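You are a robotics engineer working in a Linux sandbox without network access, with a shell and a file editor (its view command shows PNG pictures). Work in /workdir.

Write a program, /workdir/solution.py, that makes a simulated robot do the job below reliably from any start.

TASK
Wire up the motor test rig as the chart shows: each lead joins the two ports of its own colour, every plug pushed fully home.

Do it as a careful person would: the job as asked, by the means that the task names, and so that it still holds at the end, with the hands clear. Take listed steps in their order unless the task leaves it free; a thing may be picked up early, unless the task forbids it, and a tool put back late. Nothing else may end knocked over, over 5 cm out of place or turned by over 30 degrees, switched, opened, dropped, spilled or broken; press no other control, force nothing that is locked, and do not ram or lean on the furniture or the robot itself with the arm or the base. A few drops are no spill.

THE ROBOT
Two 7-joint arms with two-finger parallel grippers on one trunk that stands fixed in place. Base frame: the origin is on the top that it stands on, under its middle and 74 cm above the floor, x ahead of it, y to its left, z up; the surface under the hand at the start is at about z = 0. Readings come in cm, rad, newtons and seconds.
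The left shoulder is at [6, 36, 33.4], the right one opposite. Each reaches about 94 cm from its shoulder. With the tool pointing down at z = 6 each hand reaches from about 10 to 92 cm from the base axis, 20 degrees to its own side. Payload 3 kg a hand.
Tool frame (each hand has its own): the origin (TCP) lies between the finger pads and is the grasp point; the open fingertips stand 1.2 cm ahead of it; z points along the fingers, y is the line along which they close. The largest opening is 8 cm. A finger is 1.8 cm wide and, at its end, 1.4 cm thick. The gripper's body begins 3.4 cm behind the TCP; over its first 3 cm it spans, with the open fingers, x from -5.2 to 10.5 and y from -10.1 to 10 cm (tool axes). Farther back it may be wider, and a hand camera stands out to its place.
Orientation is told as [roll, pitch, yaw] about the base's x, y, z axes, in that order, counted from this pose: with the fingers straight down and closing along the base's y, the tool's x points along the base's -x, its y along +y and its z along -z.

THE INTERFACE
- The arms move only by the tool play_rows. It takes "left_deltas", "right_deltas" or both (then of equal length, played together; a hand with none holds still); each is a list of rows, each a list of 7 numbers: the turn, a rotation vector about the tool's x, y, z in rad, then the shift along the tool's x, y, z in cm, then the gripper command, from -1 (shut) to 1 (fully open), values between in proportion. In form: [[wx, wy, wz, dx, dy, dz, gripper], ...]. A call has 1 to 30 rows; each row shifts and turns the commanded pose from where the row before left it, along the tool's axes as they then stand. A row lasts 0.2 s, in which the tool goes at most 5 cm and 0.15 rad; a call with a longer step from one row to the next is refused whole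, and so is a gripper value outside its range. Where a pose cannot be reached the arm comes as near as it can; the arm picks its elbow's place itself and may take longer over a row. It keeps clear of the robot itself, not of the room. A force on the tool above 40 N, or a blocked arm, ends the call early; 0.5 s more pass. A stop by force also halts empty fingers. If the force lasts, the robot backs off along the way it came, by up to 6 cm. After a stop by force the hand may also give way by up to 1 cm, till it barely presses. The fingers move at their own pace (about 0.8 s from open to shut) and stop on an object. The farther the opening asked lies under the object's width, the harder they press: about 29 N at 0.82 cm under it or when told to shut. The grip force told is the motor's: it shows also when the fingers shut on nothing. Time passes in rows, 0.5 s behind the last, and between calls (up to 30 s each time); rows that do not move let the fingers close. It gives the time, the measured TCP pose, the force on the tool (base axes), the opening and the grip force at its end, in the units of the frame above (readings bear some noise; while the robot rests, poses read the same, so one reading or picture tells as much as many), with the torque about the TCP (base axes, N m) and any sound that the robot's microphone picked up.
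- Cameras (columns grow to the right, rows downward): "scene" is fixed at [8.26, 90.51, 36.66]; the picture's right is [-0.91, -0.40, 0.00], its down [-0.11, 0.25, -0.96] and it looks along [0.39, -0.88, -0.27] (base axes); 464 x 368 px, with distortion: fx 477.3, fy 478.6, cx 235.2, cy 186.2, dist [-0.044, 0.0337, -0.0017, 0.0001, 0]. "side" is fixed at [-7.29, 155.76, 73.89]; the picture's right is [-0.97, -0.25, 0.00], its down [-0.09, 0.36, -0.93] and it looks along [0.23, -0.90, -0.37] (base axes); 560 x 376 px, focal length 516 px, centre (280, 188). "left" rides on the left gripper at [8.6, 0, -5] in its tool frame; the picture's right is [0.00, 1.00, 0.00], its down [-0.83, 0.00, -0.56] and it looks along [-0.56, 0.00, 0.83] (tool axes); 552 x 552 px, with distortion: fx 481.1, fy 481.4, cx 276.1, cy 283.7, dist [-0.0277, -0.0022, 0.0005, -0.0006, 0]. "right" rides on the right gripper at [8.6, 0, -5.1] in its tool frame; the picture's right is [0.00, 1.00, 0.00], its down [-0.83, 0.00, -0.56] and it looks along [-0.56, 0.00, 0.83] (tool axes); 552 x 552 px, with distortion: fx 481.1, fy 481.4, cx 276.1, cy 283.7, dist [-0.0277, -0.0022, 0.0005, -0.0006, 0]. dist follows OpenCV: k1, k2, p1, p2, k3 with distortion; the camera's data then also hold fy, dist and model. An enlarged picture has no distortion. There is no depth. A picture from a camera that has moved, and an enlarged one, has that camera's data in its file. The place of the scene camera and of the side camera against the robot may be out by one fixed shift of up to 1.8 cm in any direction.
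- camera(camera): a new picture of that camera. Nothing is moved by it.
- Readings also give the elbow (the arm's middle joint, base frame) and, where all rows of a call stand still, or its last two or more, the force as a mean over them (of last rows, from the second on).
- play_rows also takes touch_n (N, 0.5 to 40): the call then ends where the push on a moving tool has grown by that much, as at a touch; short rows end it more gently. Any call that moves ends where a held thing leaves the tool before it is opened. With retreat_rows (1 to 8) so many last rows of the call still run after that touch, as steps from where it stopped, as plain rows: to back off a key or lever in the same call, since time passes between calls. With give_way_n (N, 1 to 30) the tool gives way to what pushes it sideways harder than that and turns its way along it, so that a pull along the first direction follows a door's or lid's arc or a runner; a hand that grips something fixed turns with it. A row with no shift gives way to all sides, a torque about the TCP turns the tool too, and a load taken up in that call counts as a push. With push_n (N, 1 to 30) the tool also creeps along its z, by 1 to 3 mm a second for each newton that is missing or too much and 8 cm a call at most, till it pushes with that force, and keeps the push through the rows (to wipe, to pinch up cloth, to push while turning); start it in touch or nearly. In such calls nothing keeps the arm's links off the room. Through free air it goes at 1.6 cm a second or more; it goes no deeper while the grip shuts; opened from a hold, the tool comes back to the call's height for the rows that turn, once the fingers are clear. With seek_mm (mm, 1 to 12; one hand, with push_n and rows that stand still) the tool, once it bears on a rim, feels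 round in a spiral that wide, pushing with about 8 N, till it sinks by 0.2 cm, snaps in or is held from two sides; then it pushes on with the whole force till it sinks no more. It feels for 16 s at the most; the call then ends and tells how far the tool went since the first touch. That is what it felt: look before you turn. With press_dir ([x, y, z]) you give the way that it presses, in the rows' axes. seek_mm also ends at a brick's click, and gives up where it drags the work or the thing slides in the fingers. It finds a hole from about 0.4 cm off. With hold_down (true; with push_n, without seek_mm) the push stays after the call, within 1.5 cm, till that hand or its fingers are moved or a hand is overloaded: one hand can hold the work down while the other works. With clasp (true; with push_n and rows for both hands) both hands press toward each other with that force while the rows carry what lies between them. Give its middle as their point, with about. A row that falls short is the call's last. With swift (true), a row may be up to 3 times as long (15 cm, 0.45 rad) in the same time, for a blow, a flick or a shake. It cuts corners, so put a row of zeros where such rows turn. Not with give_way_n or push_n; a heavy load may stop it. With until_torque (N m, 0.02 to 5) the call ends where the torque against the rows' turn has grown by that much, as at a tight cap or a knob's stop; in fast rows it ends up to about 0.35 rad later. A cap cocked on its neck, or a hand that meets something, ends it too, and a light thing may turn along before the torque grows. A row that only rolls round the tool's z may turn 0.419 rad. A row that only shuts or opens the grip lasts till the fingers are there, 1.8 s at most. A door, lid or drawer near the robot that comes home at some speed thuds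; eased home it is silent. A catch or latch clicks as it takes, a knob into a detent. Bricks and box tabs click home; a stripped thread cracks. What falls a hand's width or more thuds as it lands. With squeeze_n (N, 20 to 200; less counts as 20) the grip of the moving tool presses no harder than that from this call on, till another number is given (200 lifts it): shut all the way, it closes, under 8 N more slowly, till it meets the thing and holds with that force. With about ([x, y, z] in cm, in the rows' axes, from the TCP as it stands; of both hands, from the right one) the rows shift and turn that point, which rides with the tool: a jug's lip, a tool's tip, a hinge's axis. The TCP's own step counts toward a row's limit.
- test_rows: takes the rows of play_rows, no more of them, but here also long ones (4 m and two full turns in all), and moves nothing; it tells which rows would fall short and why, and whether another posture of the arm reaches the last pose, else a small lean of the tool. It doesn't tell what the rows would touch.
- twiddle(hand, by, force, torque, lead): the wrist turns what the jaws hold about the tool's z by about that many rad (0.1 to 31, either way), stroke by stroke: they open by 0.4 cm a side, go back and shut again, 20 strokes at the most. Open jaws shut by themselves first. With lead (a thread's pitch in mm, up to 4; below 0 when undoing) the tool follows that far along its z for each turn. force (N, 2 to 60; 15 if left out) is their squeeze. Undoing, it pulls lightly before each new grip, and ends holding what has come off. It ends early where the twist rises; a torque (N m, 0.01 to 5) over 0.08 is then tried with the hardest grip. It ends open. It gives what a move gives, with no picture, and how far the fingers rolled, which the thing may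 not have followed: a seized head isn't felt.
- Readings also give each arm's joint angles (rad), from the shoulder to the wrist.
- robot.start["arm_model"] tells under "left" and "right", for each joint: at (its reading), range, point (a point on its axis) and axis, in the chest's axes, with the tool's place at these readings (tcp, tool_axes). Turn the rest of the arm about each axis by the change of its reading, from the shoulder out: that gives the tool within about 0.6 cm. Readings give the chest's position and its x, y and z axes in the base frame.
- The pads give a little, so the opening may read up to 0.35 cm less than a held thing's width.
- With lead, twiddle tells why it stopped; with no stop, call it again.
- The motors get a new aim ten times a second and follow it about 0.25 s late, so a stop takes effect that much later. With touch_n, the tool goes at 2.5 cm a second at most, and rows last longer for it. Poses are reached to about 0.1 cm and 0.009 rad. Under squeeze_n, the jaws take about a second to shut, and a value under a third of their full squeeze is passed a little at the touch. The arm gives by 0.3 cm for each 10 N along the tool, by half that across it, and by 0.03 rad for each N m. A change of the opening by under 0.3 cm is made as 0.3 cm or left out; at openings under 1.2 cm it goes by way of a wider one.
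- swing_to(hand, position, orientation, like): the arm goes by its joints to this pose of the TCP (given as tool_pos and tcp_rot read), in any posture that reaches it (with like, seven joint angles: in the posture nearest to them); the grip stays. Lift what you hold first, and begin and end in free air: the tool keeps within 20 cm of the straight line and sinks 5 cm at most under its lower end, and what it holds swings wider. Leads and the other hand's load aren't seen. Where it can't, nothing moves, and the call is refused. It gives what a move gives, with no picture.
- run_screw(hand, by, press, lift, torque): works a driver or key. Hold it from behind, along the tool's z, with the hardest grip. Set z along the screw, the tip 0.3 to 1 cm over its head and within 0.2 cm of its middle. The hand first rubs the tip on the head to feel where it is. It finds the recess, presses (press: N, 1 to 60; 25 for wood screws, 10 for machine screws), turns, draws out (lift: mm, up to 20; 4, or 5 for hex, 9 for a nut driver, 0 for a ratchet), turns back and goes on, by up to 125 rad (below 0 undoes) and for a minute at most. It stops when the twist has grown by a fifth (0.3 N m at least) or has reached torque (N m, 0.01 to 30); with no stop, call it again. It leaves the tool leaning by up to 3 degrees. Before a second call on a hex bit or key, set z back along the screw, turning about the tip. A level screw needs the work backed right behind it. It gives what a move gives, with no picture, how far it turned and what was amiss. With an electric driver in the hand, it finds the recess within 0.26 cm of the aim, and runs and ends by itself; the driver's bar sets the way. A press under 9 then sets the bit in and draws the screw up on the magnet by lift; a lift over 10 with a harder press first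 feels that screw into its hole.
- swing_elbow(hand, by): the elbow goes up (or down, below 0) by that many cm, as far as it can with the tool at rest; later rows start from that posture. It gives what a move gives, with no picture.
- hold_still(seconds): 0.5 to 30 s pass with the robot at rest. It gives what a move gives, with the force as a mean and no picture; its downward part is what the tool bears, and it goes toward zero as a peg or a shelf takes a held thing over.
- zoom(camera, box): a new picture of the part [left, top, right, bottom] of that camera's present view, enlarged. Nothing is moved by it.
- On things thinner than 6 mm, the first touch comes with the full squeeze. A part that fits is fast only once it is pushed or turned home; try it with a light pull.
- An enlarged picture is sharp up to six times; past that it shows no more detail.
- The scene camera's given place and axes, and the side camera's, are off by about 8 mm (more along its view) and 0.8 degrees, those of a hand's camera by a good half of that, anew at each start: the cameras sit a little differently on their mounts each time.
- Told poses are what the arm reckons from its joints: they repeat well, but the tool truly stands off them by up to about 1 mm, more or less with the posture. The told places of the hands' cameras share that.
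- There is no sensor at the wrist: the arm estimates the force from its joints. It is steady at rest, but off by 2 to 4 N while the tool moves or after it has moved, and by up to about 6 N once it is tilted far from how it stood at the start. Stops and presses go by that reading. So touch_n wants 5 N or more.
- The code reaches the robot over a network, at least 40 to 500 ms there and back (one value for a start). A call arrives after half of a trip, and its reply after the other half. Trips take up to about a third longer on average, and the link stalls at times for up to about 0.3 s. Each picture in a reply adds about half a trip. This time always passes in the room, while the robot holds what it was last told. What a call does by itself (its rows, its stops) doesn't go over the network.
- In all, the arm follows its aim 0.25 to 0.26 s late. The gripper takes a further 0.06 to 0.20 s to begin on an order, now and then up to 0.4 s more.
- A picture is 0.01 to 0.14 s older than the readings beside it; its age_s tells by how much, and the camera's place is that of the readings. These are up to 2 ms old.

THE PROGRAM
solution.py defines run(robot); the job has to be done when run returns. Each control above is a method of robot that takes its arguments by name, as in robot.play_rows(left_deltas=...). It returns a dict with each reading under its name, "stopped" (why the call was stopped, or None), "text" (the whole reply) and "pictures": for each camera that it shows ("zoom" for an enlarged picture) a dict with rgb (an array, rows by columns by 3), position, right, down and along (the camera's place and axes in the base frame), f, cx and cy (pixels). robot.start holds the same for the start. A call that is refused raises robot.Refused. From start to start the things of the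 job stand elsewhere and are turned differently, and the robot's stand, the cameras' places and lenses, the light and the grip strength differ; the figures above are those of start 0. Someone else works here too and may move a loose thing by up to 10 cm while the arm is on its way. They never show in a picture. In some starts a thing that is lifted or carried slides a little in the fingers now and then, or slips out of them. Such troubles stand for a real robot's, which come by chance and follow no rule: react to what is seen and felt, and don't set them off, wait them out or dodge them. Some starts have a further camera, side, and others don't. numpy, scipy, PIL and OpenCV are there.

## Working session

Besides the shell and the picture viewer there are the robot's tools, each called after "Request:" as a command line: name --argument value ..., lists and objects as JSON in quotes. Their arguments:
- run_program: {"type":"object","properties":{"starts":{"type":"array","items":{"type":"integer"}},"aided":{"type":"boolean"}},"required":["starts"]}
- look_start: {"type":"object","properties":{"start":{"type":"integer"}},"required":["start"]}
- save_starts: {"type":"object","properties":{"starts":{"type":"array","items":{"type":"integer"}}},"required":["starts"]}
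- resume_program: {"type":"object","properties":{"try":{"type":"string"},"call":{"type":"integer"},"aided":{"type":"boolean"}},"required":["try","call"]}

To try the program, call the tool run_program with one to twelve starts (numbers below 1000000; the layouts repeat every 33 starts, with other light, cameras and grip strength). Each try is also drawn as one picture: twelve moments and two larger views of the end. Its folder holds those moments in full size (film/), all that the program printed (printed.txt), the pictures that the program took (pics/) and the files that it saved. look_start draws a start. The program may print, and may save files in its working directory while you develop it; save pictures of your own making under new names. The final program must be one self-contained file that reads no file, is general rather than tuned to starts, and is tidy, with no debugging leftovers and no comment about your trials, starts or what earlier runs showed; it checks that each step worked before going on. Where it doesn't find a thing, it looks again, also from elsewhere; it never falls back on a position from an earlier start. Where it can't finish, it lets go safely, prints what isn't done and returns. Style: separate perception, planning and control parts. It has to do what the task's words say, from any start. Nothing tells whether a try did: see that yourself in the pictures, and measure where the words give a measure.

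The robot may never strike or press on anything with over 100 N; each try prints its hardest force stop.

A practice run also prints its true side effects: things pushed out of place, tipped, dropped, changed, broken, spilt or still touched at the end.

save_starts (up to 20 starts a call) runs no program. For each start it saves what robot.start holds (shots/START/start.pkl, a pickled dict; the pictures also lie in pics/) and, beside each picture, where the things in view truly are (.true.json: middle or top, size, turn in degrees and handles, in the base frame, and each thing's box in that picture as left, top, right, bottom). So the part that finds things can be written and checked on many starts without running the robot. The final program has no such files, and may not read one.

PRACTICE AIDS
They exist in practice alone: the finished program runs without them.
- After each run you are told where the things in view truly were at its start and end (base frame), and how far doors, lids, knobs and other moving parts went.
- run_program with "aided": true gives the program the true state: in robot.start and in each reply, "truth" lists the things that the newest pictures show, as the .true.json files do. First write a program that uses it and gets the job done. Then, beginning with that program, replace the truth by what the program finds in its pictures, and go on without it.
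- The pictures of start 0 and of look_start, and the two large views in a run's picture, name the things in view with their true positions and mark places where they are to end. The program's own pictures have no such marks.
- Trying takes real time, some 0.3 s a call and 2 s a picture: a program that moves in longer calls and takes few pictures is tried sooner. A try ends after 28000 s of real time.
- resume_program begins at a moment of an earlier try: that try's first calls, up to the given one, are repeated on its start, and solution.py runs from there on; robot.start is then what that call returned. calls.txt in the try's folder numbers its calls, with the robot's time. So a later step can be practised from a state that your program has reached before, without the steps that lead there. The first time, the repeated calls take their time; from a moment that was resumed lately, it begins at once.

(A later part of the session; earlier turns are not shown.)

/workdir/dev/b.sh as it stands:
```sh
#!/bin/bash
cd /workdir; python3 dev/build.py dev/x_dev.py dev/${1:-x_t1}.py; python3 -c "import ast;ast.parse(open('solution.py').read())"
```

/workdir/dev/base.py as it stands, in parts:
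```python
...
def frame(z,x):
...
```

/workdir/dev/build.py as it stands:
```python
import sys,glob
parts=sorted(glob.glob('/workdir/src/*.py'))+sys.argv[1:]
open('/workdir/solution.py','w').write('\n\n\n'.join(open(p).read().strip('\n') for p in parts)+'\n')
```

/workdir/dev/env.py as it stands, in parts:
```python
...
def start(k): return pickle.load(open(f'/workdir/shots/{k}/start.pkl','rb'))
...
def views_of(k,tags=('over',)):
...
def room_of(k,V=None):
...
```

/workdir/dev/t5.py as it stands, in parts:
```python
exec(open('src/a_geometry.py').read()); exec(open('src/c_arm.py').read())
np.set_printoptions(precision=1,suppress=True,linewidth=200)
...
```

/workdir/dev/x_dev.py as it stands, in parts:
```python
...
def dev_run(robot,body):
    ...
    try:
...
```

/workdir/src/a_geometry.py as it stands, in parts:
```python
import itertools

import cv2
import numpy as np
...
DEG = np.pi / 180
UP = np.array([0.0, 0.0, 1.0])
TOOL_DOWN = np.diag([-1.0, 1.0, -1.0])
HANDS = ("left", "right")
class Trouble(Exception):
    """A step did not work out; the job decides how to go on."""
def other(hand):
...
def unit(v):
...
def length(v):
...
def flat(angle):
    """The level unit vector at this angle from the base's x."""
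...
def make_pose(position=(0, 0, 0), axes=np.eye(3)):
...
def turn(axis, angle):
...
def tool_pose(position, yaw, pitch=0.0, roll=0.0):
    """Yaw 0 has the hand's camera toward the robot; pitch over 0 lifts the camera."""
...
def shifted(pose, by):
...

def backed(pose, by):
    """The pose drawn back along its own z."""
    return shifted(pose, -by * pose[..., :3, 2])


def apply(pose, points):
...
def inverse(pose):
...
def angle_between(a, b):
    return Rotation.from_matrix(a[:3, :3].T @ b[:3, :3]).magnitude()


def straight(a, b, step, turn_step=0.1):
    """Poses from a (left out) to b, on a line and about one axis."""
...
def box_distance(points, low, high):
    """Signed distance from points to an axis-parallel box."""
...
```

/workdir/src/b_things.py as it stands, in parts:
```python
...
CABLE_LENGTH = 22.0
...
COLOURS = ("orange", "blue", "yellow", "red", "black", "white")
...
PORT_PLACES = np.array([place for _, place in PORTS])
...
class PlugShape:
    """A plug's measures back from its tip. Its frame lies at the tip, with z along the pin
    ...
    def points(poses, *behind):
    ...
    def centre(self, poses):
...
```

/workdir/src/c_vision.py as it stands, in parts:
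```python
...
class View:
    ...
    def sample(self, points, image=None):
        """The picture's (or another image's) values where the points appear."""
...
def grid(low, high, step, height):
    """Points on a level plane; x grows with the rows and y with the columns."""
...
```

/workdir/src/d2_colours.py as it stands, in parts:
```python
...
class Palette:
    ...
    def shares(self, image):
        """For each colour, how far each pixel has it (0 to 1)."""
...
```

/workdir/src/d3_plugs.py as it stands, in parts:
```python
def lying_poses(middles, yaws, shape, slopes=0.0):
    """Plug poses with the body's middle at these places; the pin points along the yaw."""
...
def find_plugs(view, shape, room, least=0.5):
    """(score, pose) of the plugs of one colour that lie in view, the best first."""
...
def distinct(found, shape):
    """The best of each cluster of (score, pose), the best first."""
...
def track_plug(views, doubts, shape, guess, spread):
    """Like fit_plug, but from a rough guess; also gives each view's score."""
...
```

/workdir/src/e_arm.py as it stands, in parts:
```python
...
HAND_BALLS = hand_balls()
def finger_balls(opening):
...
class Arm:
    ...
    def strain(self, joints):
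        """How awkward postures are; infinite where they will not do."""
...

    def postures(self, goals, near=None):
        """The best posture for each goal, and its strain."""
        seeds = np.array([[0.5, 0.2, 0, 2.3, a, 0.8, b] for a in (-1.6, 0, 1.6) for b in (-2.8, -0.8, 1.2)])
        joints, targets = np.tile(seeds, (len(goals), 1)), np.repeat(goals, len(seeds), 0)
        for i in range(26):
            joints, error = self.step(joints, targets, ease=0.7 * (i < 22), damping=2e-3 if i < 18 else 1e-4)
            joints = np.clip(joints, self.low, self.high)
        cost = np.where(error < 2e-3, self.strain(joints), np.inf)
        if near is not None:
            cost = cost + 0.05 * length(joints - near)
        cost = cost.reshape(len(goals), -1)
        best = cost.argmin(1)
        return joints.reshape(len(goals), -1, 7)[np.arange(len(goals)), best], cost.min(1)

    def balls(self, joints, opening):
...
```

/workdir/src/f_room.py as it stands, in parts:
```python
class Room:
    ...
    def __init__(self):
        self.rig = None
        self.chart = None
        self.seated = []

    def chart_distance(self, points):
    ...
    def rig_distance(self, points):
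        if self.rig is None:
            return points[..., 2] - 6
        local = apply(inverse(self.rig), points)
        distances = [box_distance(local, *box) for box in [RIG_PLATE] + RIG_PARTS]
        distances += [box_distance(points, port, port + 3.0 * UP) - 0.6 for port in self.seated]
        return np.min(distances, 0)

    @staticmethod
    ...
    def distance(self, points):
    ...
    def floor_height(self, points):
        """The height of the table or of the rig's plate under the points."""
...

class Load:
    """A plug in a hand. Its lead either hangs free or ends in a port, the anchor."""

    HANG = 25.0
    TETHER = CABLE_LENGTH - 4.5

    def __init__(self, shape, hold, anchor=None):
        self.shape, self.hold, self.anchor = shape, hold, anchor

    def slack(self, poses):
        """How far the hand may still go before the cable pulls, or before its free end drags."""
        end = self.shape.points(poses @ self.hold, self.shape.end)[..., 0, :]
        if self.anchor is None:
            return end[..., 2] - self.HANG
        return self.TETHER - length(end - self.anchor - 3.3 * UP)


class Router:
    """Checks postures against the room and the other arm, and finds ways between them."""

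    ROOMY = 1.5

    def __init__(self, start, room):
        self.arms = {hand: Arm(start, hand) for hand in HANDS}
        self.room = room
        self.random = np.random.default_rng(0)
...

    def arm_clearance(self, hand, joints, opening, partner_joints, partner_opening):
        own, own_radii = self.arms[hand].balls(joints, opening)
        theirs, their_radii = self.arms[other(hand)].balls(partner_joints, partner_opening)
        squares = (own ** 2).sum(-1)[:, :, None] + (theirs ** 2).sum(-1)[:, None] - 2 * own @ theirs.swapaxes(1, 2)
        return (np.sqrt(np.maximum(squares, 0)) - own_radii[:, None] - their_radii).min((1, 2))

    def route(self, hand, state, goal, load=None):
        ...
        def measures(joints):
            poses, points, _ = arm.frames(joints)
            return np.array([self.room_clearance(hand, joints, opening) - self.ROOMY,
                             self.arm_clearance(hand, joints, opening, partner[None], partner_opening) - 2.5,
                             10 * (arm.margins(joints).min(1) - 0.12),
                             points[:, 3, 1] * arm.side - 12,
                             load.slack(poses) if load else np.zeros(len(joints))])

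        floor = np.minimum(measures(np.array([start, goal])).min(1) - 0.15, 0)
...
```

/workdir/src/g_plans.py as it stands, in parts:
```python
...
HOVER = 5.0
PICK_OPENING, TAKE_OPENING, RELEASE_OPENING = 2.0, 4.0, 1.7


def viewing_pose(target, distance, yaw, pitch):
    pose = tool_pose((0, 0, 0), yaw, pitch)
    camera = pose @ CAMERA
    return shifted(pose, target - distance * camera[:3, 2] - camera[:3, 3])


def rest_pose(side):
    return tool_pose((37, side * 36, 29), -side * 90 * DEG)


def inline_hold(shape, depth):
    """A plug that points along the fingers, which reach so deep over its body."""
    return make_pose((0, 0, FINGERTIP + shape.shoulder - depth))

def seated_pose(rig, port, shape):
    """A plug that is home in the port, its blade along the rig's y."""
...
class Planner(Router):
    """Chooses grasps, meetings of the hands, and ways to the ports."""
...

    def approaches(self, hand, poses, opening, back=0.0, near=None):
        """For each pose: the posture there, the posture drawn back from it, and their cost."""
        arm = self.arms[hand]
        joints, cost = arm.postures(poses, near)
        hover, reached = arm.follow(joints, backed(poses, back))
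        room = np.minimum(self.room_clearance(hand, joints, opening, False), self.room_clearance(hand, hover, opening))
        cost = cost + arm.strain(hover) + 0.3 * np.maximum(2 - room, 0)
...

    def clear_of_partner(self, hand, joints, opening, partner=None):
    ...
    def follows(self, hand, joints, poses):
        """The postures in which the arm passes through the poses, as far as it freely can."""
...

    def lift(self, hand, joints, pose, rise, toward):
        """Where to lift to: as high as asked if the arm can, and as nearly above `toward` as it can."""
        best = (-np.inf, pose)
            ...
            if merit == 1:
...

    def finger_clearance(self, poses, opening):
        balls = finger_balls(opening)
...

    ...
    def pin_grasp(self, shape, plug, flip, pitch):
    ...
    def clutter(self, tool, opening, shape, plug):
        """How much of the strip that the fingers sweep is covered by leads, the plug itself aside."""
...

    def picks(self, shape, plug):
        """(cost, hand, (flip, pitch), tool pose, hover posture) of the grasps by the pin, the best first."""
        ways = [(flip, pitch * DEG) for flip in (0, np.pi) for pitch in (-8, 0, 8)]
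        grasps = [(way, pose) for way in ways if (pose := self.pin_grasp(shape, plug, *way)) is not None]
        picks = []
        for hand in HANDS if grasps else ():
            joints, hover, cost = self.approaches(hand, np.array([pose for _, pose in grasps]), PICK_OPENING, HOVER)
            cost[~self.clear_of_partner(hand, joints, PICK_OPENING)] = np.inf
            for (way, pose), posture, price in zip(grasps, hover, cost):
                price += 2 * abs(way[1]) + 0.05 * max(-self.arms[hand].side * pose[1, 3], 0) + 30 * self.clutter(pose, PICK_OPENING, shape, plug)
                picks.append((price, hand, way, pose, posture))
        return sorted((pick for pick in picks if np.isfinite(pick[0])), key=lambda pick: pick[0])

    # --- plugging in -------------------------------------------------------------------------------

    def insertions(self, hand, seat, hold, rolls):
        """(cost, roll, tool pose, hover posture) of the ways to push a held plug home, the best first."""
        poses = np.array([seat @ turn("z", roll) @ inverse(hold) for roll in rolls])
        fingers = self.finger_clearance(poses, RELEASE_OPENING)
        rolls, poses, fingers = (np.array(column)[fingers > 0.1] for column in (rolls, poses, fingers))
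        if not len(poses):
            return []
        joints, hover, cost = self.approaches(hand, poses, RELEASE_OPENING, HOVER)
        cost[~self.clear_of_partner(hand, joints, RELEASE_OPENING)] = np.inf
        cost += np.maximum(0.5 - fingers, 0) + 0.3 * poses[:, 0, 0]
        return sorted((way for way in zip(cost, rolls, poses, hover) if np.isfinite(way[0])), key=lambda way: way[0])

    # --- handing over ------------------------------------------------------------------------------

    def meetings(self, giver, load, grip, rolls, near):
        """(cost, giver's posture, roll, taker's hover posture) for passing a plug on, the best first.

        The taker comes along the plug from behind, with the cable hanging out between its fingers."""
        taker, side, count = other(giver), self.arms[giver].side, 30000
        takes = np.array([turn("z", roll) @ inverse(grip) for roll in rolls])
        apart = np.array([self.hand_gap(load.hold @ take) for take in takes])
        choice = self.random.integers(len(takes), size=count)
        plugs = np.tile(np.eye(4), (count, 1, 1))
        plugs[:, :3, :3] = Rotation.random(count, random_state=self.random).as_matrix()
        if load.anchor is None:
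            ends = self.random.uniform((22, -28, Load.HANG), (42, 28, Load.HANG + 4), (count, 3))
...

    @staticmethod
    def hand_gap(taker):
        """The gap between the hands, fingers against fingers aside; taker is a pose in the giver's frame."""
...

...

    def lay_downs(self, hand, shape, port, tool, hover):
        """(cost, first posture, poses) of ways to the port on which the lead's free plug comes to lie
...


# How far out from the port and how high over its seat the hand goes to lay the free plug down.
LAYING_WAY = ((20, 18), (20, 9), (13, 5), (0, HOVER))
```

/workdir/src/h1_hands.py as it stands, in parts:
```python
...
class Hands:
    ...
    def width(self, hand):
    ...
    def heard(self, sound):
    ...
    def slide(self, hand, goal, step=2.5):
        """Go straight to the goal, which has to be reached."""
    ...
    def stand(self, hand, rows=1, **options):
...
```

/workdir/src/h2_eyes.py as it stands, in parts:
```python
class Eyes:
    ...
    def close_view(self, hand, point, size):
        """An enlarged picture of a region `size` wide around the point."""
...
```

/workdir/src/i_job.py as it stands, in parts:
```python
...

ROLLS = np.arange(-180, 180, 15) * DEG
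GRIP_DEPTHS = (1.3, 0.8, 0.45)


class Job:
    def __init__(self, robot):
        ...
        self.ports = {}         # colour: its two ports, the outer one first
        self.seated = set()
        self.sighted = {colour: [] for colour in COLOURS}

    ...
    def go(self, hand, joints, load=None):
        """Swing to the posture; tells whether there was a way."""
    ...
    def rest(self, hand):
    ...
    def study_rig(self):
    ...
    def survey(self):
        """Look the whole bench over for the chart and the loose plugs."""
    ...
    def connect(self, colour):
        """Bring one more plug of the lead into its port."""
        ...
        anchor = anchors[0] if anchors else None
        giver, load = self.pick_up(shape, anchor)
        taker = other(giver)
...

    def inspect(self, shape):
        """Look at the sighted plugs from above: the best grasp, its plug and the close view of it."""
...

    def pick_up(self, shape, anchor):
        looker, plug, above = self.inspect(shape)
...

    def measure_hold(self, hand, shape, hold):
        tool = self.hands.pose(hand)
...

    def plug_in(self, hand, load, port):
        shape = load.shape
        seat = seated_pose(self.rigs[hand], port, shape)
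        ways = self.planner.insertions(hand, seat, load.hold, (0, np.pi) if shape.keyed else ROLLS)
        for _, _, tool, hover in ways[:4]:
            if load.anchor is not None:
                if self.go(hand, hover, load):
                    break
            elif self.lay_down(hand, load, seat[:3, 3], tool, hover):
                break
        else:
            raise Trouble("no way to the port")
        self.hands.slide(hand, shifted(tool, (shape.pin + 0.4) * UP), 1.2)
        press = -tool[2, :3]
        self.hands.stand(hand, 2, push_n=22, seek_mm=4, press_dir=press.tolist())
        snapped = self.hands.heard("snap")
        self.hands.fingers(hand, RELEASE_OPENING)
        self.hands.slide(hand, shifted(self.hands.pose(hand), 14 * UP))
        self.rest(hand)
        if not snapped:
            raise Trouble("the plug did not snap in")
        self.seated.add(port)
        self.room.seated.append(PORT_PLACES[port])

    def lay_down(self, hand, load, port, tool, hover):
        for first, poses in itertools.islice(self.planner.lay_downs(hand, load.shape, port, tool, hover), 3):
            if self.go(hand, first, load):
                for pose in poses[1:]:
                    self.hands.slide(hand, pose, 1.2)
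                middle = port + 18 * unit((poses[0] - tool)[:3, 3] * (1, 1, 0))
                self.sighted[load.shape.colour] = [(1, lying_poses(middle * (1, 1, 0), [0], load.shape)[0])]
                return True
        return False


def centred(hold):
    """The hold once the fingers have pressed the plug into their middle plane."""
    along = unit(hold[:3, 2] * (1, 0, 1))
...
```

View /workdir/start0/pics/000_side.png

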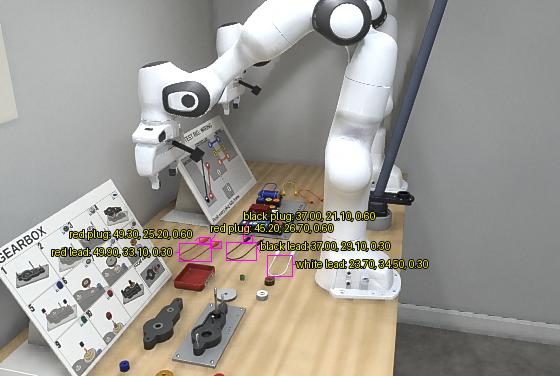

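```bash
cd /workdir && python3 - <<'E'
import re
def sub(path,a,b,n=1):
    s=open(path).read(); assert s.count(a)>=1,(path,a); open(path,'w').write(s.replace(a,b) if n==0 else s.replace(a,b,n))
sub('src/a_geometry.py','import itertools\n','import itertools\nfrom collections import Counter, namedtuple\n')
sub('src/a_geometry.py','''    return Rotation.from_matrix(a[:3, :3].T @ b[:3, :3]).magnitude()
''','''    return np.arccos(np.clip(((a[..., :3, :3] * b[..., :3, :3]).sum((-1, -2)) - 1) / 2, -1, 1))
''')
sub('src/e_arm.py','''    def postures(self, goals, near=None):
        """The best posture for each goal, and its strain."""
        seeds = np.array([[0.5, 0.2, 0, 2.3, a, 0.8, b] for a in (-1.6, 0, 1.6) for b in (-2.8, -0.8, 1.2)])
        joints, targets = np.tile(seeds, (len(goals), 1)), np.repeat(goals, len(seeds), 0)
''','''    def postures(self, goals, near=None, pull=0.15):
        """The best posture for each goal, and its cost: its strain, and pull for each rad away from near."""
        seeds = np.array([[0.5, 0.2, 0, 2.3, a, 0.8, b] for a in (-1.6, 0, 1.6) for b in (-2.8, -0.8, 1.2)])
        joints, targets = np.tile(seeds, (len(goals), 1)), np.repeat(goals, len(seeds), 0)
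''')
sub('src/e_arm.py','''        cost = np.where(error < 2e-3, self.strain(joints), np.inf)
        if near is not None:
            cost = cost + 0.05 * length(joints - near)
        cost = cost.reshape(len(goals), -1)
        best = cost.argmin(1)
        return joints.reshape(len(goals), -1, 7)[np.arange(len(goals)), best], cost.min(1)
''','''        cost = np.where(error < 2e-3, self.strain(joints), np.inf).reshape(len(goals), -1)
        joints = joints.reshape(len(goals), -1, 7)
        if near is not None:
            cost = cost + pull * length(joints - near[..., None, :])
        return joints[np.arange(len(goals)), cost.argmin(1)], cost.min(1)
''')
sub('src/f_room.py','''        self.seated = []
''','''        self.seated = set()     # the ports that hold a plug
        self.arches = []        # the pairs of ports that a lead joins
''')
sub('src/f_room.py','''        distances += [box_distance(points, port, port + 3.0 * UP) - 0.6 for port in self.seated]
        return np.min(distances, 0)
''','''        distances += [box_distance(local, port, port + 3.0 * UP) - 0.6 for port in PORT_PLACES[list(self.seated)]]
        return np.min(distances, 0)

    def arch_distance(self, points):
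        """The distance from where the plugged leads may stand; they yield, but are best kept away from."""
        distances = [np.full(points.shape[:-1], 99.0)]
        for ends in PORT_PLACES[np.array(self.arches, int)]:
            distances.append(box_distance(apply(inverse(self.rig), points), ends.min(0), ends.max(0) + 10 * UP) - 3)
        return np.min(distances, 0)
''')
s=open('src/f_room.py').read()
a=s.index('class Load:'); b=s.index('class Router:')
s=s[:a]+'''class Load:
    """A plug in a hand. Its lead either hangs free or ends in a port, the anchor."""

    HANG = 25.0
    TETHER = CABLE_LENGTH - 4.5

    def __init__(self, shape, hold, anchor=None, outlet=0):
        self.shape, self.hold, self.anchor = shape, hold, anchor
        self.outlet = outlet    # the side along the tool's x on which the cable leaves the fingers

    def leeway(self, room, poses):
        """How far the hand may still go before the plug strikes, the cable pulls, or its free end catches."""
        tip, end = np.moveaxis(self.shape.points(poses @ self.hold, 0, self.shape.end), 1, 0)
        rows = [room.distance(tip) - 2, room.arch_distance(tip)]
        if self.anchor is not None:
            return rows + [self.TETHER - length(end - self.anchor - 3.3 * UP)]
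        foot = end - 21 * UP
        return rows + [end[:, 2] - self.HANG,
                       np.min([room.rig_distance(foot), room.arch_distance(foot), room.chart_distance(foot)], 0) - 3]


'''+s[b:]
open('src/f_room.py','w').write(s)
sub('src/f_room.py','''    def arm_clearance(''','''    def arch_clearance(self, poses, opening):
        balls = np.vstack([finger_balls(opening), HAND_BALLS])
        return (self.room.arch_distance(apply(poses, balls[:, :3])) - balls[:, 3]).min(-1)

    def arm_clearance(''')
sub('src/f_room.py','''                             load.slack(poses) if load else np.zeros(len(joints))])
''','''                             self.arch_clearance(poses, opening),
                             *(load.leeway(self.room, poses) if load else ())])
''')
sub('src/g_plans.py','tool_pose((37, side * 36, 29), -side * 90 * DEG)','tool_pose((37, side * 37, 44), -side * 90 * DEG)')
sub('src/g_plans.py','''PICK_OPENING, TAKE_OPENING, RELEASE_OPENING = 2.0, 4.0, 1.7
''','''PICK_OPENING, TAKE_OPENING, RELEASE_OPENING = 2.0, 4.0, 1.7
ROLLS = np.arange(-180, 180, 15) * DEG
GRIP_DEPTHS = (1.3, 0.8, 0.45)

# How far out from the port and how high over its seat the hand goes to lay the free plug down.
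LAYING_WAY = ((20, 18), (20, 9), (13, 5), (0, HOVER))

Pick = namedtuple("Pick", "cost hand way pose hover")
Insertion = namedtuple("Insertion", "cost roll pose hover")
Meeting = namedtuple("Meeting", "cost giving roll hover outlet")


def ranked(options):
    """The options that will do, the cheapest first."""
    return sorted((option for option in options if np.isfinite(option[0])), key=lambda option: option[0])
''')
s=open('src/g_plans.py').read()
s=s[:s.index('\n\n# How far out from the port and how high over its seat the hand goes to lay the free plug down.\nLAYING_WAY = ((20, 18), (20, 9), (13, 5), (0, HOVER))',3000)]
s=s.replace('back=0.0, near=None):','back=0.0, near=None, pull=0.15):').replace('arm.postures(poses, near)','arm.postures(poses, near, pull)')
a=s.index('    def lift('); b=s.index('    def finger_clearance')
s=s[:a]+'''    def lift(self, hand, joints, pose, load):
        """Where to lift a plug to from the pose: the share of the wanted way that the arm can go,
        the tool's pose there, and its posture."""
        plug = pose @ load.hold
        if load.anchor is None:
            way = -2 * plug[:3, 2] * (1, 1, 0) + (Load.HANG - 0.5) * UP
        else:
            way = 3 * unit(load.anchor - plug[:3, 3]) * (1, 1, 0) + 8 * UP
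        best, first = (0, pose, joints), shifted(pose, 3 * UP)
        for aside in [np.zeros(3)] + [r * length(way) * flat(a * DEG) for r in (0.2, 0.4) for a in range(0, 360, 45)]:
            poses = [first, *straight(first, shifted(pose, way + aside), 2.5)]
            postures = self.follows(hand, joints, poses)
            share = len(postures) / len(poses) - 0.01 * length(aside)
            if share > best[0]:
                best = (share, poses[len(postures) - 1], postures[-1])
            if len(postures) == len(poses):
                break
        return best

'''+s[b:]
a=s.index('    def picks('); b=s.index('    @staticmethod\n    def hand_gap')
s=s[:a]+'''    def picks(self, shape, plug):
        """The grasps by the pin, the best first."""
        ways = [(flip, pitch * DEG) for flip in (0, np.pi) for pitch in (-8, 0, 8)]
        grasps = [(way, pose) for way in ways if (pose := self.pin_grasp(shape, plug, *way)) is not None]
        picks = []
        for hand in HANDS if grasps else ():
            joints, hover, cost = self.approaches(hand, np.array([pose for _, pose in grasps]), PICK_OPENING, HOVER)
            cost[~self.clear_of_partner(hand, joints, PICK_OPENING)] = np.inf
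            for (way, pose), posture, price in zip(grasps, hover, cost):
                price += 2 * abs(way[1]) + 30 * self.clutter(pose, PICK_OPENING, shape, plug)
                picks.append(Pick(price, hand, way, pose, posture))
        return ranked(picks)

    def errands(self, shape, plug, seat, anchor):
        """The grasps from which the plug can be brought to its seat, the best first."""
        errands, tried = [], set()
        takers = {hand: self.takers_grip(other(hand), shape, seat) for hand in HANDS}
        for pick in self.picks(shape, plug):
            if (pick.hand, pick.way[0]) not in tried and takers[pick.hand]:
                tried.add((pick.hand, pick.way[0]))
                load = Load(shape, inverse(pick.pose) @ plug, anchor)
                share, _, joints = self.lift(pick.hand, pick.hover, pick.pose, load)
                for meeting in self.meetings(pick.hand, joints, load, *takers[pick.hand], tries=30)[:1]:
                    errands.append(pick._replace(cost=pick.cost + 6 * (1 - share) + meeting.cost))
        return ranked(errands)

    # --- plugging in -------------------------------------------------------------------------------

    def insertions(self, hand, seat, hold, rolls, near=None, pull=0.15):
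        """The ways to push a held plug home, the best first."""
        poses = np.array([seat @ turn("z", roll) @ inverse(hold) for roll in rolls])
        fingers = self.finger_clearance(poses, RELEASE_OPENING)
        rolls, poses, fingers = (np.array(column)[fingers > 0.1] for column in (rolls, poses, fingers))
        if not len(poses):
            return []
        joints, hover, cost = self.approaches(hand, poses, RELEASE_OPENING, HOVER, near, pull)
        cost[~self.clear_of_partner(hand, joints, RELEASE_OPENING)] = np.inf
        cost += np.maximum(0.5 - fingers, 0) + 0.3 * poses[:, 0, 0]
        return ranked(map(Insertion, cost, rolls, poses, hover))

    def takers_grip(self, hand, shape, seat):
        """The deepest grip with which the hand can bring the plug home, and the ways to do so."""
        for depth in GRIP_DEPTHS:
            grip = inline_hold(shape, depth)
            insertions = self.insertions(hand, seat, grip, ROLLS)
            if insertions:
                return grip, insertions
        return None

    # --- handing over ------------------------------------------------------------------------------

    def meetings(self, giver, joints, load, grip, insertions, tries=80):
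        """The ways to pass a plug on from the giver in this posture, the best first.

        The taker comes along the plug from behind, with the cable hanging out between its fingers."""
        taker, side = other(giver), self.arms[giver].side
        now = self.arms[giver].poses(joints[None])[0]
        pull = 0.2 if load.anchor is None else 0.7
        cost, plugs, cables = self.meeting_places(load, (now @ load.hold)[:3, 3])
        takes = np.array([turn("z", roll) @ inverse(grip) for roll in ROLLS])
        choice = self.random.integers(len(ROLLS), size=len(plugs))
        gap = np.array([self.hand_gap(load.hold @ take) for take in takes])[choice]
        gives, takes, rolls = plugs @ inverse(load.hold), plugs @ takes[choice], ROLLS[choice]
        askew = np.abs(np.sum(unit(np.cross(plugs[:, :3, 2], cables)) * takes[:, :3, 0], 1))
        outlets = np.sign(np.sum(takes[:, :3, 0] * cables, 1))
        onward = np.array([way.cost + pull * angle_between(takes, way.pose)
                           + np.where(load.shape.keyed & (np.abs(np.sin(rolls - way.roll)) > 0.01), np.inf, 0)
                           for way in insertions])
        cost += 2 * askew + 0.5 * (outlets > 0) + side * (gives[:, 1, 2] - takes[:, 1, 2]) + 0.6 * np.maximum(2 - gap, 0)
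        fit = ((askew < 0.6) & (gap > 0.8) & (gives[:, 2, 2] < -0.35) & (takes[:, 2, 2] < -0.3)
               & (side * gives[:, 1, 2] < 0.1) & (side * takes[:, 1, 2] > -0.1) & np.isfinite(cost + onward.min(0)))
        best = np.flatnonzero(fit)[np.argsort((cost + onward.min(0) + pull * angle_between(gives, now))[fit])[:3 * tries]]
        cost[best] += 0.25 * sum(np.maximum(-self.arch_clearance(poses[best], 3), 0) for poses in (gives, takes))
        best = best[np.argsort((cost + onward.min(0))[best])[:tries]]
        if not len(best):
            return []
        ways = [insertions[i] for i in onward[:, best].argmin(0)]
        giving, _, giving_cost = self.approaches(giver, gives[best], PICK_OPENING, HOVER, joints, pull)
        taking, hover, taking_cost = self.approaches(taker, takes[best], TAKE_OPENING, HOVER,
                                                     np.array([way.hover for way in ways]), pull)
        cost = cost[best] + giving_cost + taking_cost + [way.cost for way in ways]
        cost[self.arm_clearance(taker, taking, TAKE_OPENING, giving, PICK_OPENING) < 0.3] = np.inf
        return ranked(map(Meeting, cost, giving, rolls[best], hover, outlets[best]))

    def meeting_places(self, load, near, count=40000):
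        """Random poses of the plug in the air: their cost, the poses, and which way the cable hangs."""
        plugs = np.tile(np.eye(4), (count, 1, 1))
        plugs[:, :3, :3] = Rotation.random(count, random_state=self.random).as_matrix()
        plugs = plugs[np.abs(plugs[:, 2, 2] + 0.6) < 0.35]
        if load.anchor is None:
            ends = self.random.uniform((18, -28, Load.HANG), (42, 28, Load.HANG + 4), (len(plugs), 3))
            cables = np.tile(-UP, (len(plugs), 1))
            cost = 0.08 * length(ends - near) + 0.4 * np.maximum(7 - self.room.rig_distance(ends * (1, 1, 0)), 0)
        else:
            ends = load.anchor + self.random.uniform((-14, -14, 6), (14, 14, 15), (len(plugs), 3))
            cables = unit(unit(load.anchor + 3 * UP - ends) - 0.5 * UP)
            span = length(ends - 2 * plugs[:, :3, 2] - load.anchor - 5 * UP)
            cost = np.where(span < 14, 0.15 * np.abs(span - 11) + 0.08 * length(ends - near), np.inf)
        plugs[:, :3, 3] = ends + load.shape.end * plugs[:, :3, 2]
        cost += 1.5 * np.maximum(np.sum(plugs[:, :3, 2] * cables, 1) - 0.5, 0)
        return cost[np.isfinite(cost)], plugs[np.isfinite(cost)], cables[np.isfinite(cost)]

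'''+s[b:]
a=s.index('    def lay_downs(')
s=s[:a]+'''    def lay_downs(self, hand, load, port, insertions):
        """Ways to the port on which the lead's free plug comes to lie on a bare patch, its pin pointing
        away; the best first. Each is its first posture, its poses, and the insertion that it leads to."""
        shape, options = load.shape, []
        busy = sum(share for colour, share in self.floor.shares.items() if colour not in ("table", shape.colour))
        for angle in np.arange(0, 360, 10) * DEG:
            out = flat(angle)
            patch = port * (1, 1, 0) + apply(turn("z", angle), grid((12, -3), (23, 3.01), 0.25, 0).reshape(-1, 3))
            heights = self.room.floor_height(patch)
            lying = lying_poses(port * (1, 1, 0) + 17 * out + shape.radius * UP, [angle], shape)[0]
            if self.room.distance(patch + 1.5 * UP).min() > 0.9 and (picks := self.picks(shape, lying, False)):
                crossing = self.room.arch_distance(port + np.arange(3, 20)[:, None] * out + 4 * UP)
                cost = (40 * np.mean(self.floor.sample(patch, busy) * (heights == 0)) + 3 * heights.mean()
                        + 3 * np.mean(1 - self.floor.sample(patch, self.floor.seen)) + 0.5 * picks[0].cost
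                        + 0.1 * np.maximum(-crossing, 0).sum())
                options += [(cost + way.cost - 0.4 * load.outlet * way.pose[:3, 0] @ out, out, way) for way in insertions]
        for _, out, way in ranked(options)[:60]:
            poses = [shifted(way.pose, r * out + z * UP) for r, z in LAYING_WAY]
            backward = np.concatenate([straight(b, a, 4) for a, b in zip(poses, poses[1:])][::-1])
            postures = self.follows(hand, way.hover, backward)
            if len(postures) == len(backward):
                yield postures[-1], poses, way
'''
s=s.replace('def picks(self, shape, plug):','def picks(self, shape, plug, heed_clutter=True):').replace('+ 30 * self.clutter(pose, PICK_OPENING, shape, plug)','+ (30 * self.clutter(pose, PICK_OPENING, shape, plug) if heed_clutter else 0)')
open('src/g_plans.py','w').write(s)

s=open('src/i_job.py').read()
s=s.replace('''ROLLS = np.arange(-180, 180, 15) * DEG
GRIP_DEPTHS = (1.3, 0.8, 0.45)


''','').replace("        self.seated = set()\n","").replace('self.seated','self.room.seated')
s=s.replace('giver, load = self.pick_up(shape, anchor)','giver, load = self.pick_up(shape, port, anchor)')
a=s.index('    def pick_up('); b=s.index('    def measure_hold')
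s=s[:a]+'''    def pick_up(self, shape, port, anchor):
        looker, plug, above = self.inspect(shape)
        picks = self.planner.errands(shape, plug, seated_pose(self.room.rig, port, shape), anchor)
        if not picks:
            raise Trouble("no grasp")
        _, hand, way, pose, hover = picks[0]
        self.rest(other(hand))
        self.hands.fingers(hand, PICK_OPENING + 1.5)
        if not self.go(hand, hover):
            raise Trouble("no way to the plug")
        near = self.eyes.close_view(hand, shape.points(plug, 2.0)[0], 7)
        plug, fits = track_plug([near, above], [1e-3, 0.1], shape, plug, np.array((0.08, 0.3, 0.3, 0.1, 0.1)))
        if fits[0] < 0.35:
            raise Trouble("the plug is not where it was")
        pose = self.planner.pin_grasp(shape, plug, *way)
        self.hands.opening[hand] = PICK_OPENING
        self.hands.slide(hand, backed(pose, 1.0), 1.5)
        self.hands.slide(hand, pose, 0.4)
        self.hands.fingers(hand, 0)
        if not 0.03 < self.hands.width(hand) < 0.8:
            raise Trouble("the pin is not between the fingers")
        load = Load(shape, centred(inverse(self.hands.pose(hand)) @ plug), anchor)
        _, top, _ = self.planner.lift(hand, self.hands.joints(hand), pose, load)
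        self.hands.slide(hand, shifted(pose, 3 * UP), 1.0)
        self.hands.slide(hand, top, 2.0)
        return hand, load

    def hand_over(self, giver, load, port):
        shape, taker = load.shape, other(giver)
        grip, insertions = self.planner.takers_grip(taker, shape, seated_pose(self.rigs[taker], port, shape))
        for meeting in self.planner.meetings(giver, self.hands.joints(giver), load, grip, insertions)[:4]:
            if self.go(giver, meeting.giving, load):
                break
        else:
            raise Trouble("the hands cannot meet")
        self.hands.fingers(taker, TAKE_OPENING)
        if not self.go(taker, meeting.hover):
            raise Trouble("no way to the other hand")
        plug = self.hands.pose(giver) @ load.hold
        view = self.eyes.close_view(taker, shape.centre(plug), 7)
        plug, fits = track_plug([view], [0.1], shape, plug, np.array((0.2, 0.02, 0.15, 0.02, 0.15)))
        self.hands.slide(taker, plug @ turn("z", meeting.roll) @ inverse(grip), 1.0)
        self.hands.fingers(taker, 0)
        if not 0.8 < self.hands.width(taker) < 1.3:
            raise Trouble("the plug is not between the fingers")
        self.hands.fingers(giver, PICK_OPENING + 1)
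        self.hands.slide(giver, backed(self.hands.pose(giver), HOVER))
        self.rest(giver)
        hold = self.measure_hold(taker, shape, grip)
        return Load(shape, hold @ turn("z", -meeting.roll if shape.keyed else 0), load.anchor, meeting.outlet)

'''+s[b:]
a=s.index('    def plug_in('); b=s.index('def centred')
s=s[:a]+'''    def plug_in(self, hand, load, port):
        shape = load.shape
        seat = seated_pose(self.rigs[hand], port, shape)
        ways = self.planner.insertions(hand, seat, load.hold, (0, np.pi) if shape.keyed else ROLLS,
                                       self.hands.joints(hand), 0.2 if load.anchor is None else 0.7)
        if load.anchor is None:
            way = self.lay_down(hand, load, seat[:3, 3], ways)
        else:
            way = next((way for way in ways[:4] if self.go(hand, way.hover, load)), None)
        if way is None:
            raise Trouble("no way to the port")
        tool = way.pose
        self.hands.slide(hand, shifted(tool, (shape.pin + 0.4) * UP), 1.2)
        press = -tool[2, :3]
        self.hands.stand(hand, 2, push_n=22, seek_mm=4, press_dir=press.tolist())
        snapped = self.hands.heard("snap")
        self.hands.fingers(hand, RELEASE_OPENING)
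        self.hands.slide(hand, shifted(self.hands.pose(hand), 14 * UP))
        self.rest(hand)
        if not snapped:
            raise Trouble("the plug did not snap in")
        self.room.seated.add(port)
        if load.anchor is not None:
            self.room.arches.append(self.ports[shape.colour])

    def lay_down(self, hand, load, port, ways):
        for first, poses, way in itertools.islice(self.planner.lay_downs(hand, load, port, ways), 3):
            if self.go(hand, first, load):
                for pose in poses[1:]:
                    self.hands.slide(hand, pose, 1.2)
                middle = port + 16 * unit((poses[0] - way.pose)[:3, 3] * (1, 1, 0))
                self.sighted[load.shape.colour] = [(1, lying_poses(middle * (1, 1, 0), [0], load.shape)[0])]
                return way
        return None


'''+s[b:]
open('src/i_job.py','w').write(s)
E
cat > dev/t15.py <<'E'
exec(open('dev/env.py').read())
k=int(sys.argv[1]); V=views_of(k); room,F=room_of(k,V); P=Planner(start(k),room,F)
def eul(p): return (Rotation.from_matrix(p[:3,:3]@TOOL_DOWN).as_euler('xyz')/DEG).round()
print(P.rests)
for col,port,p2 in (('orange',2,5),('red',10,7),('white',9,8)):
  sh=PlugShape(col); pl=distinct([p for v in V for p in find_plugs(v,sh,room)],sh)[0][1]; anchor=None
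  for pt in (port,p2):
    seat=seated_pose(room.rig,pt,sh); t=time.time(); E=P.errands(sh,pl,seat,anchor); print(col,round(time.time()-t,1),pl[:3,3],pl[:3,2],[(round(e.cost,1),e.hand,np.round(e.way,1).tolist()) for e in E])
    e=E[0]; h=e.hand; L=Load(sh,inverse(e.pose)@pl,anchor); sh_,top,q=P.lift(h,e.hover,e.pose,L); grip,ins=P.takers_grip(other(h),sh,seat)
    m=P.meetings(h,q,L,grip,ins)[0]; a=P.arms[h].poses(m.giving[None])[0]; b=P.arms[other(h)].poses(m.hover[None])[0]
    print('  lift',round(sh_,2),'grip',grip[2,3].round(2),'meet',round(m.cost,1),round(m.roll/DEG),a[:3,3],a[:3,2],b[:3,2],'dq',(m.giving-q).round(1))
    L2=Load(sh,grip@turn('z',-m.roll if sh.keyed else 0),anchor,m.outlet); W=P.insertions(other(h),seat,L2.hold,(0,np.pi) if sh.keyed else ROLLS,m.hover,0.2 if anchor is None else .7)
    if anchor is None:
        t=time.time(); f,ps,w=next(P.lay_downs(other(h),L2,seat[:3,3],W)); out=unit((ps[0]-w.pose)[:3,3]*(1,1,0)); print('  lay',round(time.time()-t,1),out,eul(w.pose),'dq',(f-m.hover).round(1))
        anchor=seat[:3,3]+sh.pin*UP; pl=lying_poses(anchor*(1,1,0)+16*out+.55*UP,[np.arctan2(out[1],out[0])],sh)[0]; room.seated.add(pt)
    else:
        print('  ins',eul(W[0].pose),'dq',(W[0].hover-m.hover).round(1)); room.seated.add(pt); room.arches.append([port,p2])
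E
python3 dev/t15.py 0 2>&1 | tail -30
```

```text
{'left': array([-0.01, -0.8 , -0.01,  2.5 , -0.01,  1.44, -1.59]), 'right': array([-0.02, -0.8 , -0.01,  2.5 , -0.01,  1.44, -1.59])}
orange 0.9 [ 19.22 -13.43   0.55] [-0.62  0.79  0.  ] [(np.float64(2.4), 'left', [3.1, 0.0]), (np.float64(4.3), 'left', [0.0, 0.0]), (np.float64(9.1), 'right', [3.1, 0.1])]
  lift 1.0 grip 3.75 meet 1.3 -30 [ 28.49 -18.45  24.  ] [ 0.17 -0.5  -0.85] [-0.69  0.56 -0.47] dq [-0.1  0.1 -0.   0.2  0.3 -0.8 -0.2]
Traceback (most recent call last):
  File "/workdir/dev/t15.py", line 14, in <module>
    t=time.time(); f,ps,w=next(P.lay_downs(other(h),L2,seat[:3,3],W)); out=unit((ps[0]-w.pose)[:3,3]*(1,1,0)); print('  lay',round(time.time()-t,1),out,eul(w.pose),'dq',(f-m.hover).round(1))
                          ~~~~^^^^^^^^^^^^^^^^^^^^^^^^^^^^^^^^^^^^^^^
StopIteration
```

```bash
cd /workdir && python3 - <<'E'
def sub(path,a,b):
    s=open(path).read(); assert s.count(a)==1,(path,a); open(path,'w').write(s.replace(a,b))
sub('src/g_plans.py','''            poses = [shifted(way.pose, r * out + z * UP) for r, z in LAYING_WAY]
            backward = np.concatenate([straight(b, a, 4) for a, b in zip(poses, poses[1:])][::-1])
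            postures = self.follows(hand, way.hover, backward)
            if len(postures) == len(backward):
                yield postures[-1], poses, way
''','''            for lean in np.array((0, 20, 40)) * DEG:
                poses = [shifted(tilted(way.pose, np.cross(out, UP) * lean * (z - HOVER) / 13), r * out + z * UP)
                         for r, z in LAYING_WAY]
                backward = np.concatenate([straight(b, a, 4) for a, b in zip(poses, poses[1:])][::-1])
                postures = self.follows(hand, way.hover, backward)
                if len(postures) == len(backward):
                    yield postures[-1], poses, way
                    break
''')
sub('src/a_geometry.py','''def backed(''','''def tilted(pose, spin):
    """The pose turned where it stands, by a rotation vector in the base frame."""
    return make_pose(pose[:3, 3], Rotation.from_rotvec(spin).as_matrix() @ pose[:3, :3])


def backed(''')
E
python3 dev/t15.py 0 2>&1 | sed 's/np.float64//g' | tail -30
```

```text
{'left': array([-0.01, -0.8 , -0.01,  2.5 , -0.01,  1.44, -1.59]), 'right': array([-0.02, -0.8 , -0.01,  2.5 , -0.01,  1.44, -1.59])}
orange 0.8 [ 19.22 -13.43   0.55] [-0.62  0.79  0.  ] [((2.4), 'left', [3.1, 0.0]), ((4.3), 'left', [0.0, 0.0]), ((9.1), 'right', [3.1, 0.1])]
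  lift 1.0 grip 3.75 meet 1.3 -30 [ 28.49 -18.45  24.  ] [ 0.17 -0.5  -0.85] [-0.69  0.56 -0.47] dq [-0.1  0.1 -0.   0.2  0.3 -0.8 -0.2]
  lay 0.7 [-0.94  0.34  0.  ] [ 0. -0. 90.] dq [ 0.6 -0.1  0.5  0.2  0.3 -0.6 -1.4]
orange 0.8 [17.28  0.7   0.55] [-0.94  0.34  0.  ] [((4.6), 'left', [3.1, 0.1]), ((5.2), 'right', [3.1, 0.1]), ((5.4), 'left', [0.0, 0.0]), ((5.9), 'right', [0.0, 0.0])]
  lift 1.0 grip 3.75 meet 3.0 -30 [29.46 -9.41 15.44] [ 0.22 -0.34 -0.91] [-0.57  0.63 -0.53] dq [-0.1  0.1 -0.  -0.1 -0.2 -0.5 -0.4]
  ins [ 0.  0. 30.] dq [ 0.8  0.2 -0.1 -0.1 -0.8 -0.9  0.3]
red 0.6 [48.52 23.05  0.55] [-0.32 -0.95  0.  ] [((3.0), 'left', [3.1, 0.1]), ((3.8), 'right', [3.1, 0.0])]
  lift 1.0 grip 3.75 meet 1.9 -45 [35.4  30.58 23.78] [-0.13 -0.63 -0.76] [-0.62  0.56 -0.54] dq [-0.5 -0.3  0.1  0.4  0.6  0.3 -2.9]
  lay 0.9 [-0.64 -0.77  0.  ] [ -0.   0. -30.] dq [ 0.9 -0.8 -0.5  1.  -0.9 -0.1  0.8]
red 0.8 [17.05 -1.11  0.55] [-0.64 -0.77  0.  ] [((5.3), 'right', [0.0, 0.0]), ((6.0), 'right', [3.1, 0.0]), ((6.3), 'left', [0.0, 0.0])]
  lift 1.0 grip 3.75 meet 3.8 -30 [27.49  9.98 16.04] [ 0.53 -0.03 -0.85] [-0.74 -0.51 -0.44] dq [ 0.7 -0.  -0.7 -0.3 -0.6  0.3  0.9]
  ins [0. 0. 0.] dq [ 0.6 -0.  -0.1  0.2 -0.7 -1.2  0.1]
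white 0.7 [21.17 24.9   0.6 ] [ 0. -1.  0.] [((3.2), 'right', [3.1, 0.0]), ((4.1), 'right', [0.0, 0.0])]
  lift 0.95 grip 3.29 meet 2.1 60 [32.42 23.46 25.62] [-0.19  0.82 -0.54] [-0.51 -0.55 -0.66] dq [ 0.5 -0.2 -0.8  0.1  2.1 -0.5 -1.5]
  lay 0.6 [-0.64 -0.77  0.  ] [  -0.   -0. -150.] dq [ 0.5  0.2  1.  -0.1 -0.5 -0.9 -1.6]
white 0.7 [ 15.55 -10.62   0.55] [-0.64 -0.77  0.  ] [((7.4), 'left', [0.0, 0.0])]
  lift 1.0 grip 3.29 meet 5.7 -30 [20.44  1.66  8.92] [ 0.5  -0.22 -0.84] [-0.52  0.7  -0.49] dq [-0.3 -0.1  0.2  0.2 -1.9  0.  -0. ]
  ins [  0.  -0. 120.] dq [ 0.1  0.1  0.2 -0.2 -1.3 -0.7 -0.8]
```

```bash
cd /workdir && cat > dev/x_t1.py <<'E'
def run(robot):
    def body(job):
        job.study_rig(); job.survey()
        for c in COLOURS:
            job.connect(c); job.connect(c)
    dev_run(robot,body)
E
dev/b.sh
```

```text
(no output)
```

Request:
run_program --starts '[0,1,2]' --aided true

```text
start 0: the program ran to its end; ended at 148 s after 95 calls; force stops 0; side effects: none; picture: runs/030_start0/film.png
truly, at the start (base frame, cm): red lead middle [49.9, 33.1, 0.3]; red plug middle [45.2, 26.7, 0.6], turned 162.0 degrees; red plug middle [49.3, 25.2, 0.6], turned 162.0 degrees; black lead middle [37.0, 29.1, 0.3]; black plug middle [32.7, 22.3, 0.6], turned 165.0 degrees; black plug middle [37.0, 21.1, 0.6], turned 166.0 degrees; blue lead middle [42.1, -22.8, 0.3]; yellow lead middle [35.1, -25.2, 0.3]; yellow plug middle [30.8, -18.5, 0.6], turned -162.0 degrees; yellow plug middle [35.0, -17.2, 0.6], turned -162.0 degrees; orange lead middle [27.0, -19.9, 0.3]; orange plug middle [20.6, -15.2, 0.6], turned -140.0 degrees; orange plug middle [24.0, -12.4, 0.6], turned -140.0 degrees; white lead middle [23.7, 34.5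, 0.3]; white plug middle [21.5, 27.1, 0.6], turned -129.0 degrees; white plug middle [25.9, 27.1, 0.6], turned -163.0 degrees
truly, at the end (base frame, cm): red lead middle [49.9, 33.1, 0.3]; red plug middle [45.2, 26.7, 0.6], turned 162.0 degrees; red plug middle [49.3, 25.2, 0.6], turned 162.0 degrees; black lead middle [37.0, 29.1, 0.3]; black plug middle [32.7, 22.3, 0.6], turned 165.0 degrees; black plug middle [37.0, 21.1, 0.6], turned 166.0 degrees; blue lead middle [42.1, -22.8, 0.3]; blue plug middle [39.4, -15.3, 0.6], turned -174.0 degrees; blue plug middle [43.7, -15.0, 0.6], turned -174.0 degrees; yellow lead middle [35.1, -25.2, 0.3]; yellow plug middle [30.8, -18.5, 0.6], turned -162.0 degrees; yellow plug middle [35.0, -17.2, 0.6], turned -162.0 degrees; orange lead middle [33.6, 0.7, 5.9]; orange plug middle [34.9, -5.6, 3.7], turned -137.0 degrees; orange plug middle [24.0, 2.9, 1.3], turned 159.0 degrees; white lead middle [23.7, 34.5, 0.3]
EXC 'NoneType' object is not subscriptable

start 1: the program ran to its end; ended at 137 s after 88 calls; force stops 0; side effects: none; picture: runs/030_start1/film.png
truly, at the start (base frame, cm): red lead middle [42.9, 31.4, 0.3]; red plug middle [40.0, 24.0, 0.6], turned 177.0 degrees; red plug middle [44.4, 23.6, 0.6], turned 177.0 degrees; black lead middle [33.9, 35.1, 0.3]; black plug middle [31.3, 27.6, 0.6], turned 178.0 degrees; black plug middle [35.7, 27.4, 0.6], turned 179.0 degrees; blue lead middle [46.0, -26.4, 0.3]; blue plug middle [40.6, -20.5, 0.6], turned -151.0 degrees; blue plug middle [44.6, -18.6, 0.6], turned -152.0 degrees; yellow lead middle [34.2, -24.7, 0.3]; yellow plug middle [31.9, -17.0, 0.6], turned -178.0 degrees; yellow plug middle [36.3, -17.0, 0.6], turned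 -178.0 degrees; orange lead middle [13.0, -16.0, 0.3]; orange plug middle [14.7, -8.3, 0.6], turned 153.0 degrees; orange plug middle [18.6, -10.4, 0.6], turned 153.0 degrees; white lead middle [10.3, 18.0, 0.3]
truly, at the end (base frame, cm): red lead middle [42.9, 31.4, 0.3]; red plug middle [40.0, 24.0, 0.6], turned 177.0 degrees; red plug middle [44.4, 23.6, 0.6], turned 177.0 degrees; black lead middle [33.9, 35.1, 0.3]; black plug middle [31.3, 27.6, 0.6], turned 178.0 degrees; black plug middle [35.7, 27.4, 0.6], turned 179.0 degrees; blue lead middle [46.0, -26.4, 0.3]; blue plug middle [40.6, -20.5, 0.6], turned -151.0 degrees; blue plug middle [44.6, -18.6, 0.6], turned -152.0 degrees; yellow lead middle [34.2, -24.7, 0.3]; yellow plug middle [31.9, -17.0, 0.6], turned -178.0 degrees; yellow plug middle [36.3, -17.0, 0.6], turned -178.0 degrees; orange lead middle [39.7, -4.1, 6.9]; orange plug middle [34.5, -3.3, 1.3], turned -105.0 degrees; orange plug middle [34.9, -5.6, 3.7], turned -137.0 degrees; white lead middle [10.3, 18.0, 0.3]
EXC no plug to grasp

start 2: the program ran to its end; ended at 147 s after 86 calls; force stops 0; side effects: none; picture: runs/030_start2/film.png
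truly, at the start (base frame, cm): red lead middle [49.3, 29.7, 0.3]; red plug middle [44.3, 23.5, 0.6], turned 159.0 degrees; red plug middle [48.4, 21.8, 0.6], turned 159.0 degrees; black lead middle [32.0, 28.4, 0.3]; black plug middle [32.6, 20.4, 0.6], turned -158.0 degrees; black plug middle [36.7, 21.9, 0.6], turned -158.0 degrees; blue lead middle [40.9, -22.2, 0.3]; blue plug middle [43.7, -14.7, 0.6], turned 177.0 degrees; yellow lead middle [31.9, -27.1, 0.3]; yellow plug middle [32.7, -19.2, 0.6], turned 160.0 degrees; yellow plug middle [36.8, -20.8, 0.6], turned 160.0 degrees; orange lead middle [8.2, -18.5, 0.3]; orange plug middle [11.0, -11.1, 0.6], turned 145.0 degrees; orange plug middle [14.5, -13.7, 0.6], turned 145.0 degrees; white lead middle [24.3, 33.9, 0.3]; white plug middle [20.3, 27.3, 0.6], turned -144.0 degrees
truly, at the end (base frame, cm): red lead middle [49.3, 29.7, 0.3]; red plug middle [44.3, 23.5, 0.6], turned 159.0 degrees; red plug middle [48.4, 21.8, 0.6], turned 159.0 degrees; black lead middle [32.0, 28.4, 0.3]; black plug middle [32.6, 20.4, 0.6], turned -158.0 degrees; black plug middle [36.7, 21.9, 0.6], turned -158.0 degrees; blue lead middle [40.9, -22.2, 0.3]; blue plug middle [39.3, -14.4, 0.6], turned 178.0 degrees; blue plug middle [43.7, -14.7, 0.6], turned 177.0 degrees; yellow lead middle [31.9, -27.1, 0.3]; yellow plug middle [32.7, -19.2, 0.6], turned 160.0 degrees; yellow plug middle [36.8, -20.8, 0.6], turned 160.0 degrees; orange lead middle [38.7, -1.7, 7.2]; orange plug middle [35.1, -3.4, 1.4], turned -78.0 degrees; orange plug middle [34.9, -5.6, 3.7], turned -103.0 degrees; white lead middle [24.3, 33.9, 0.3]
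EXC no plug to grasp
```

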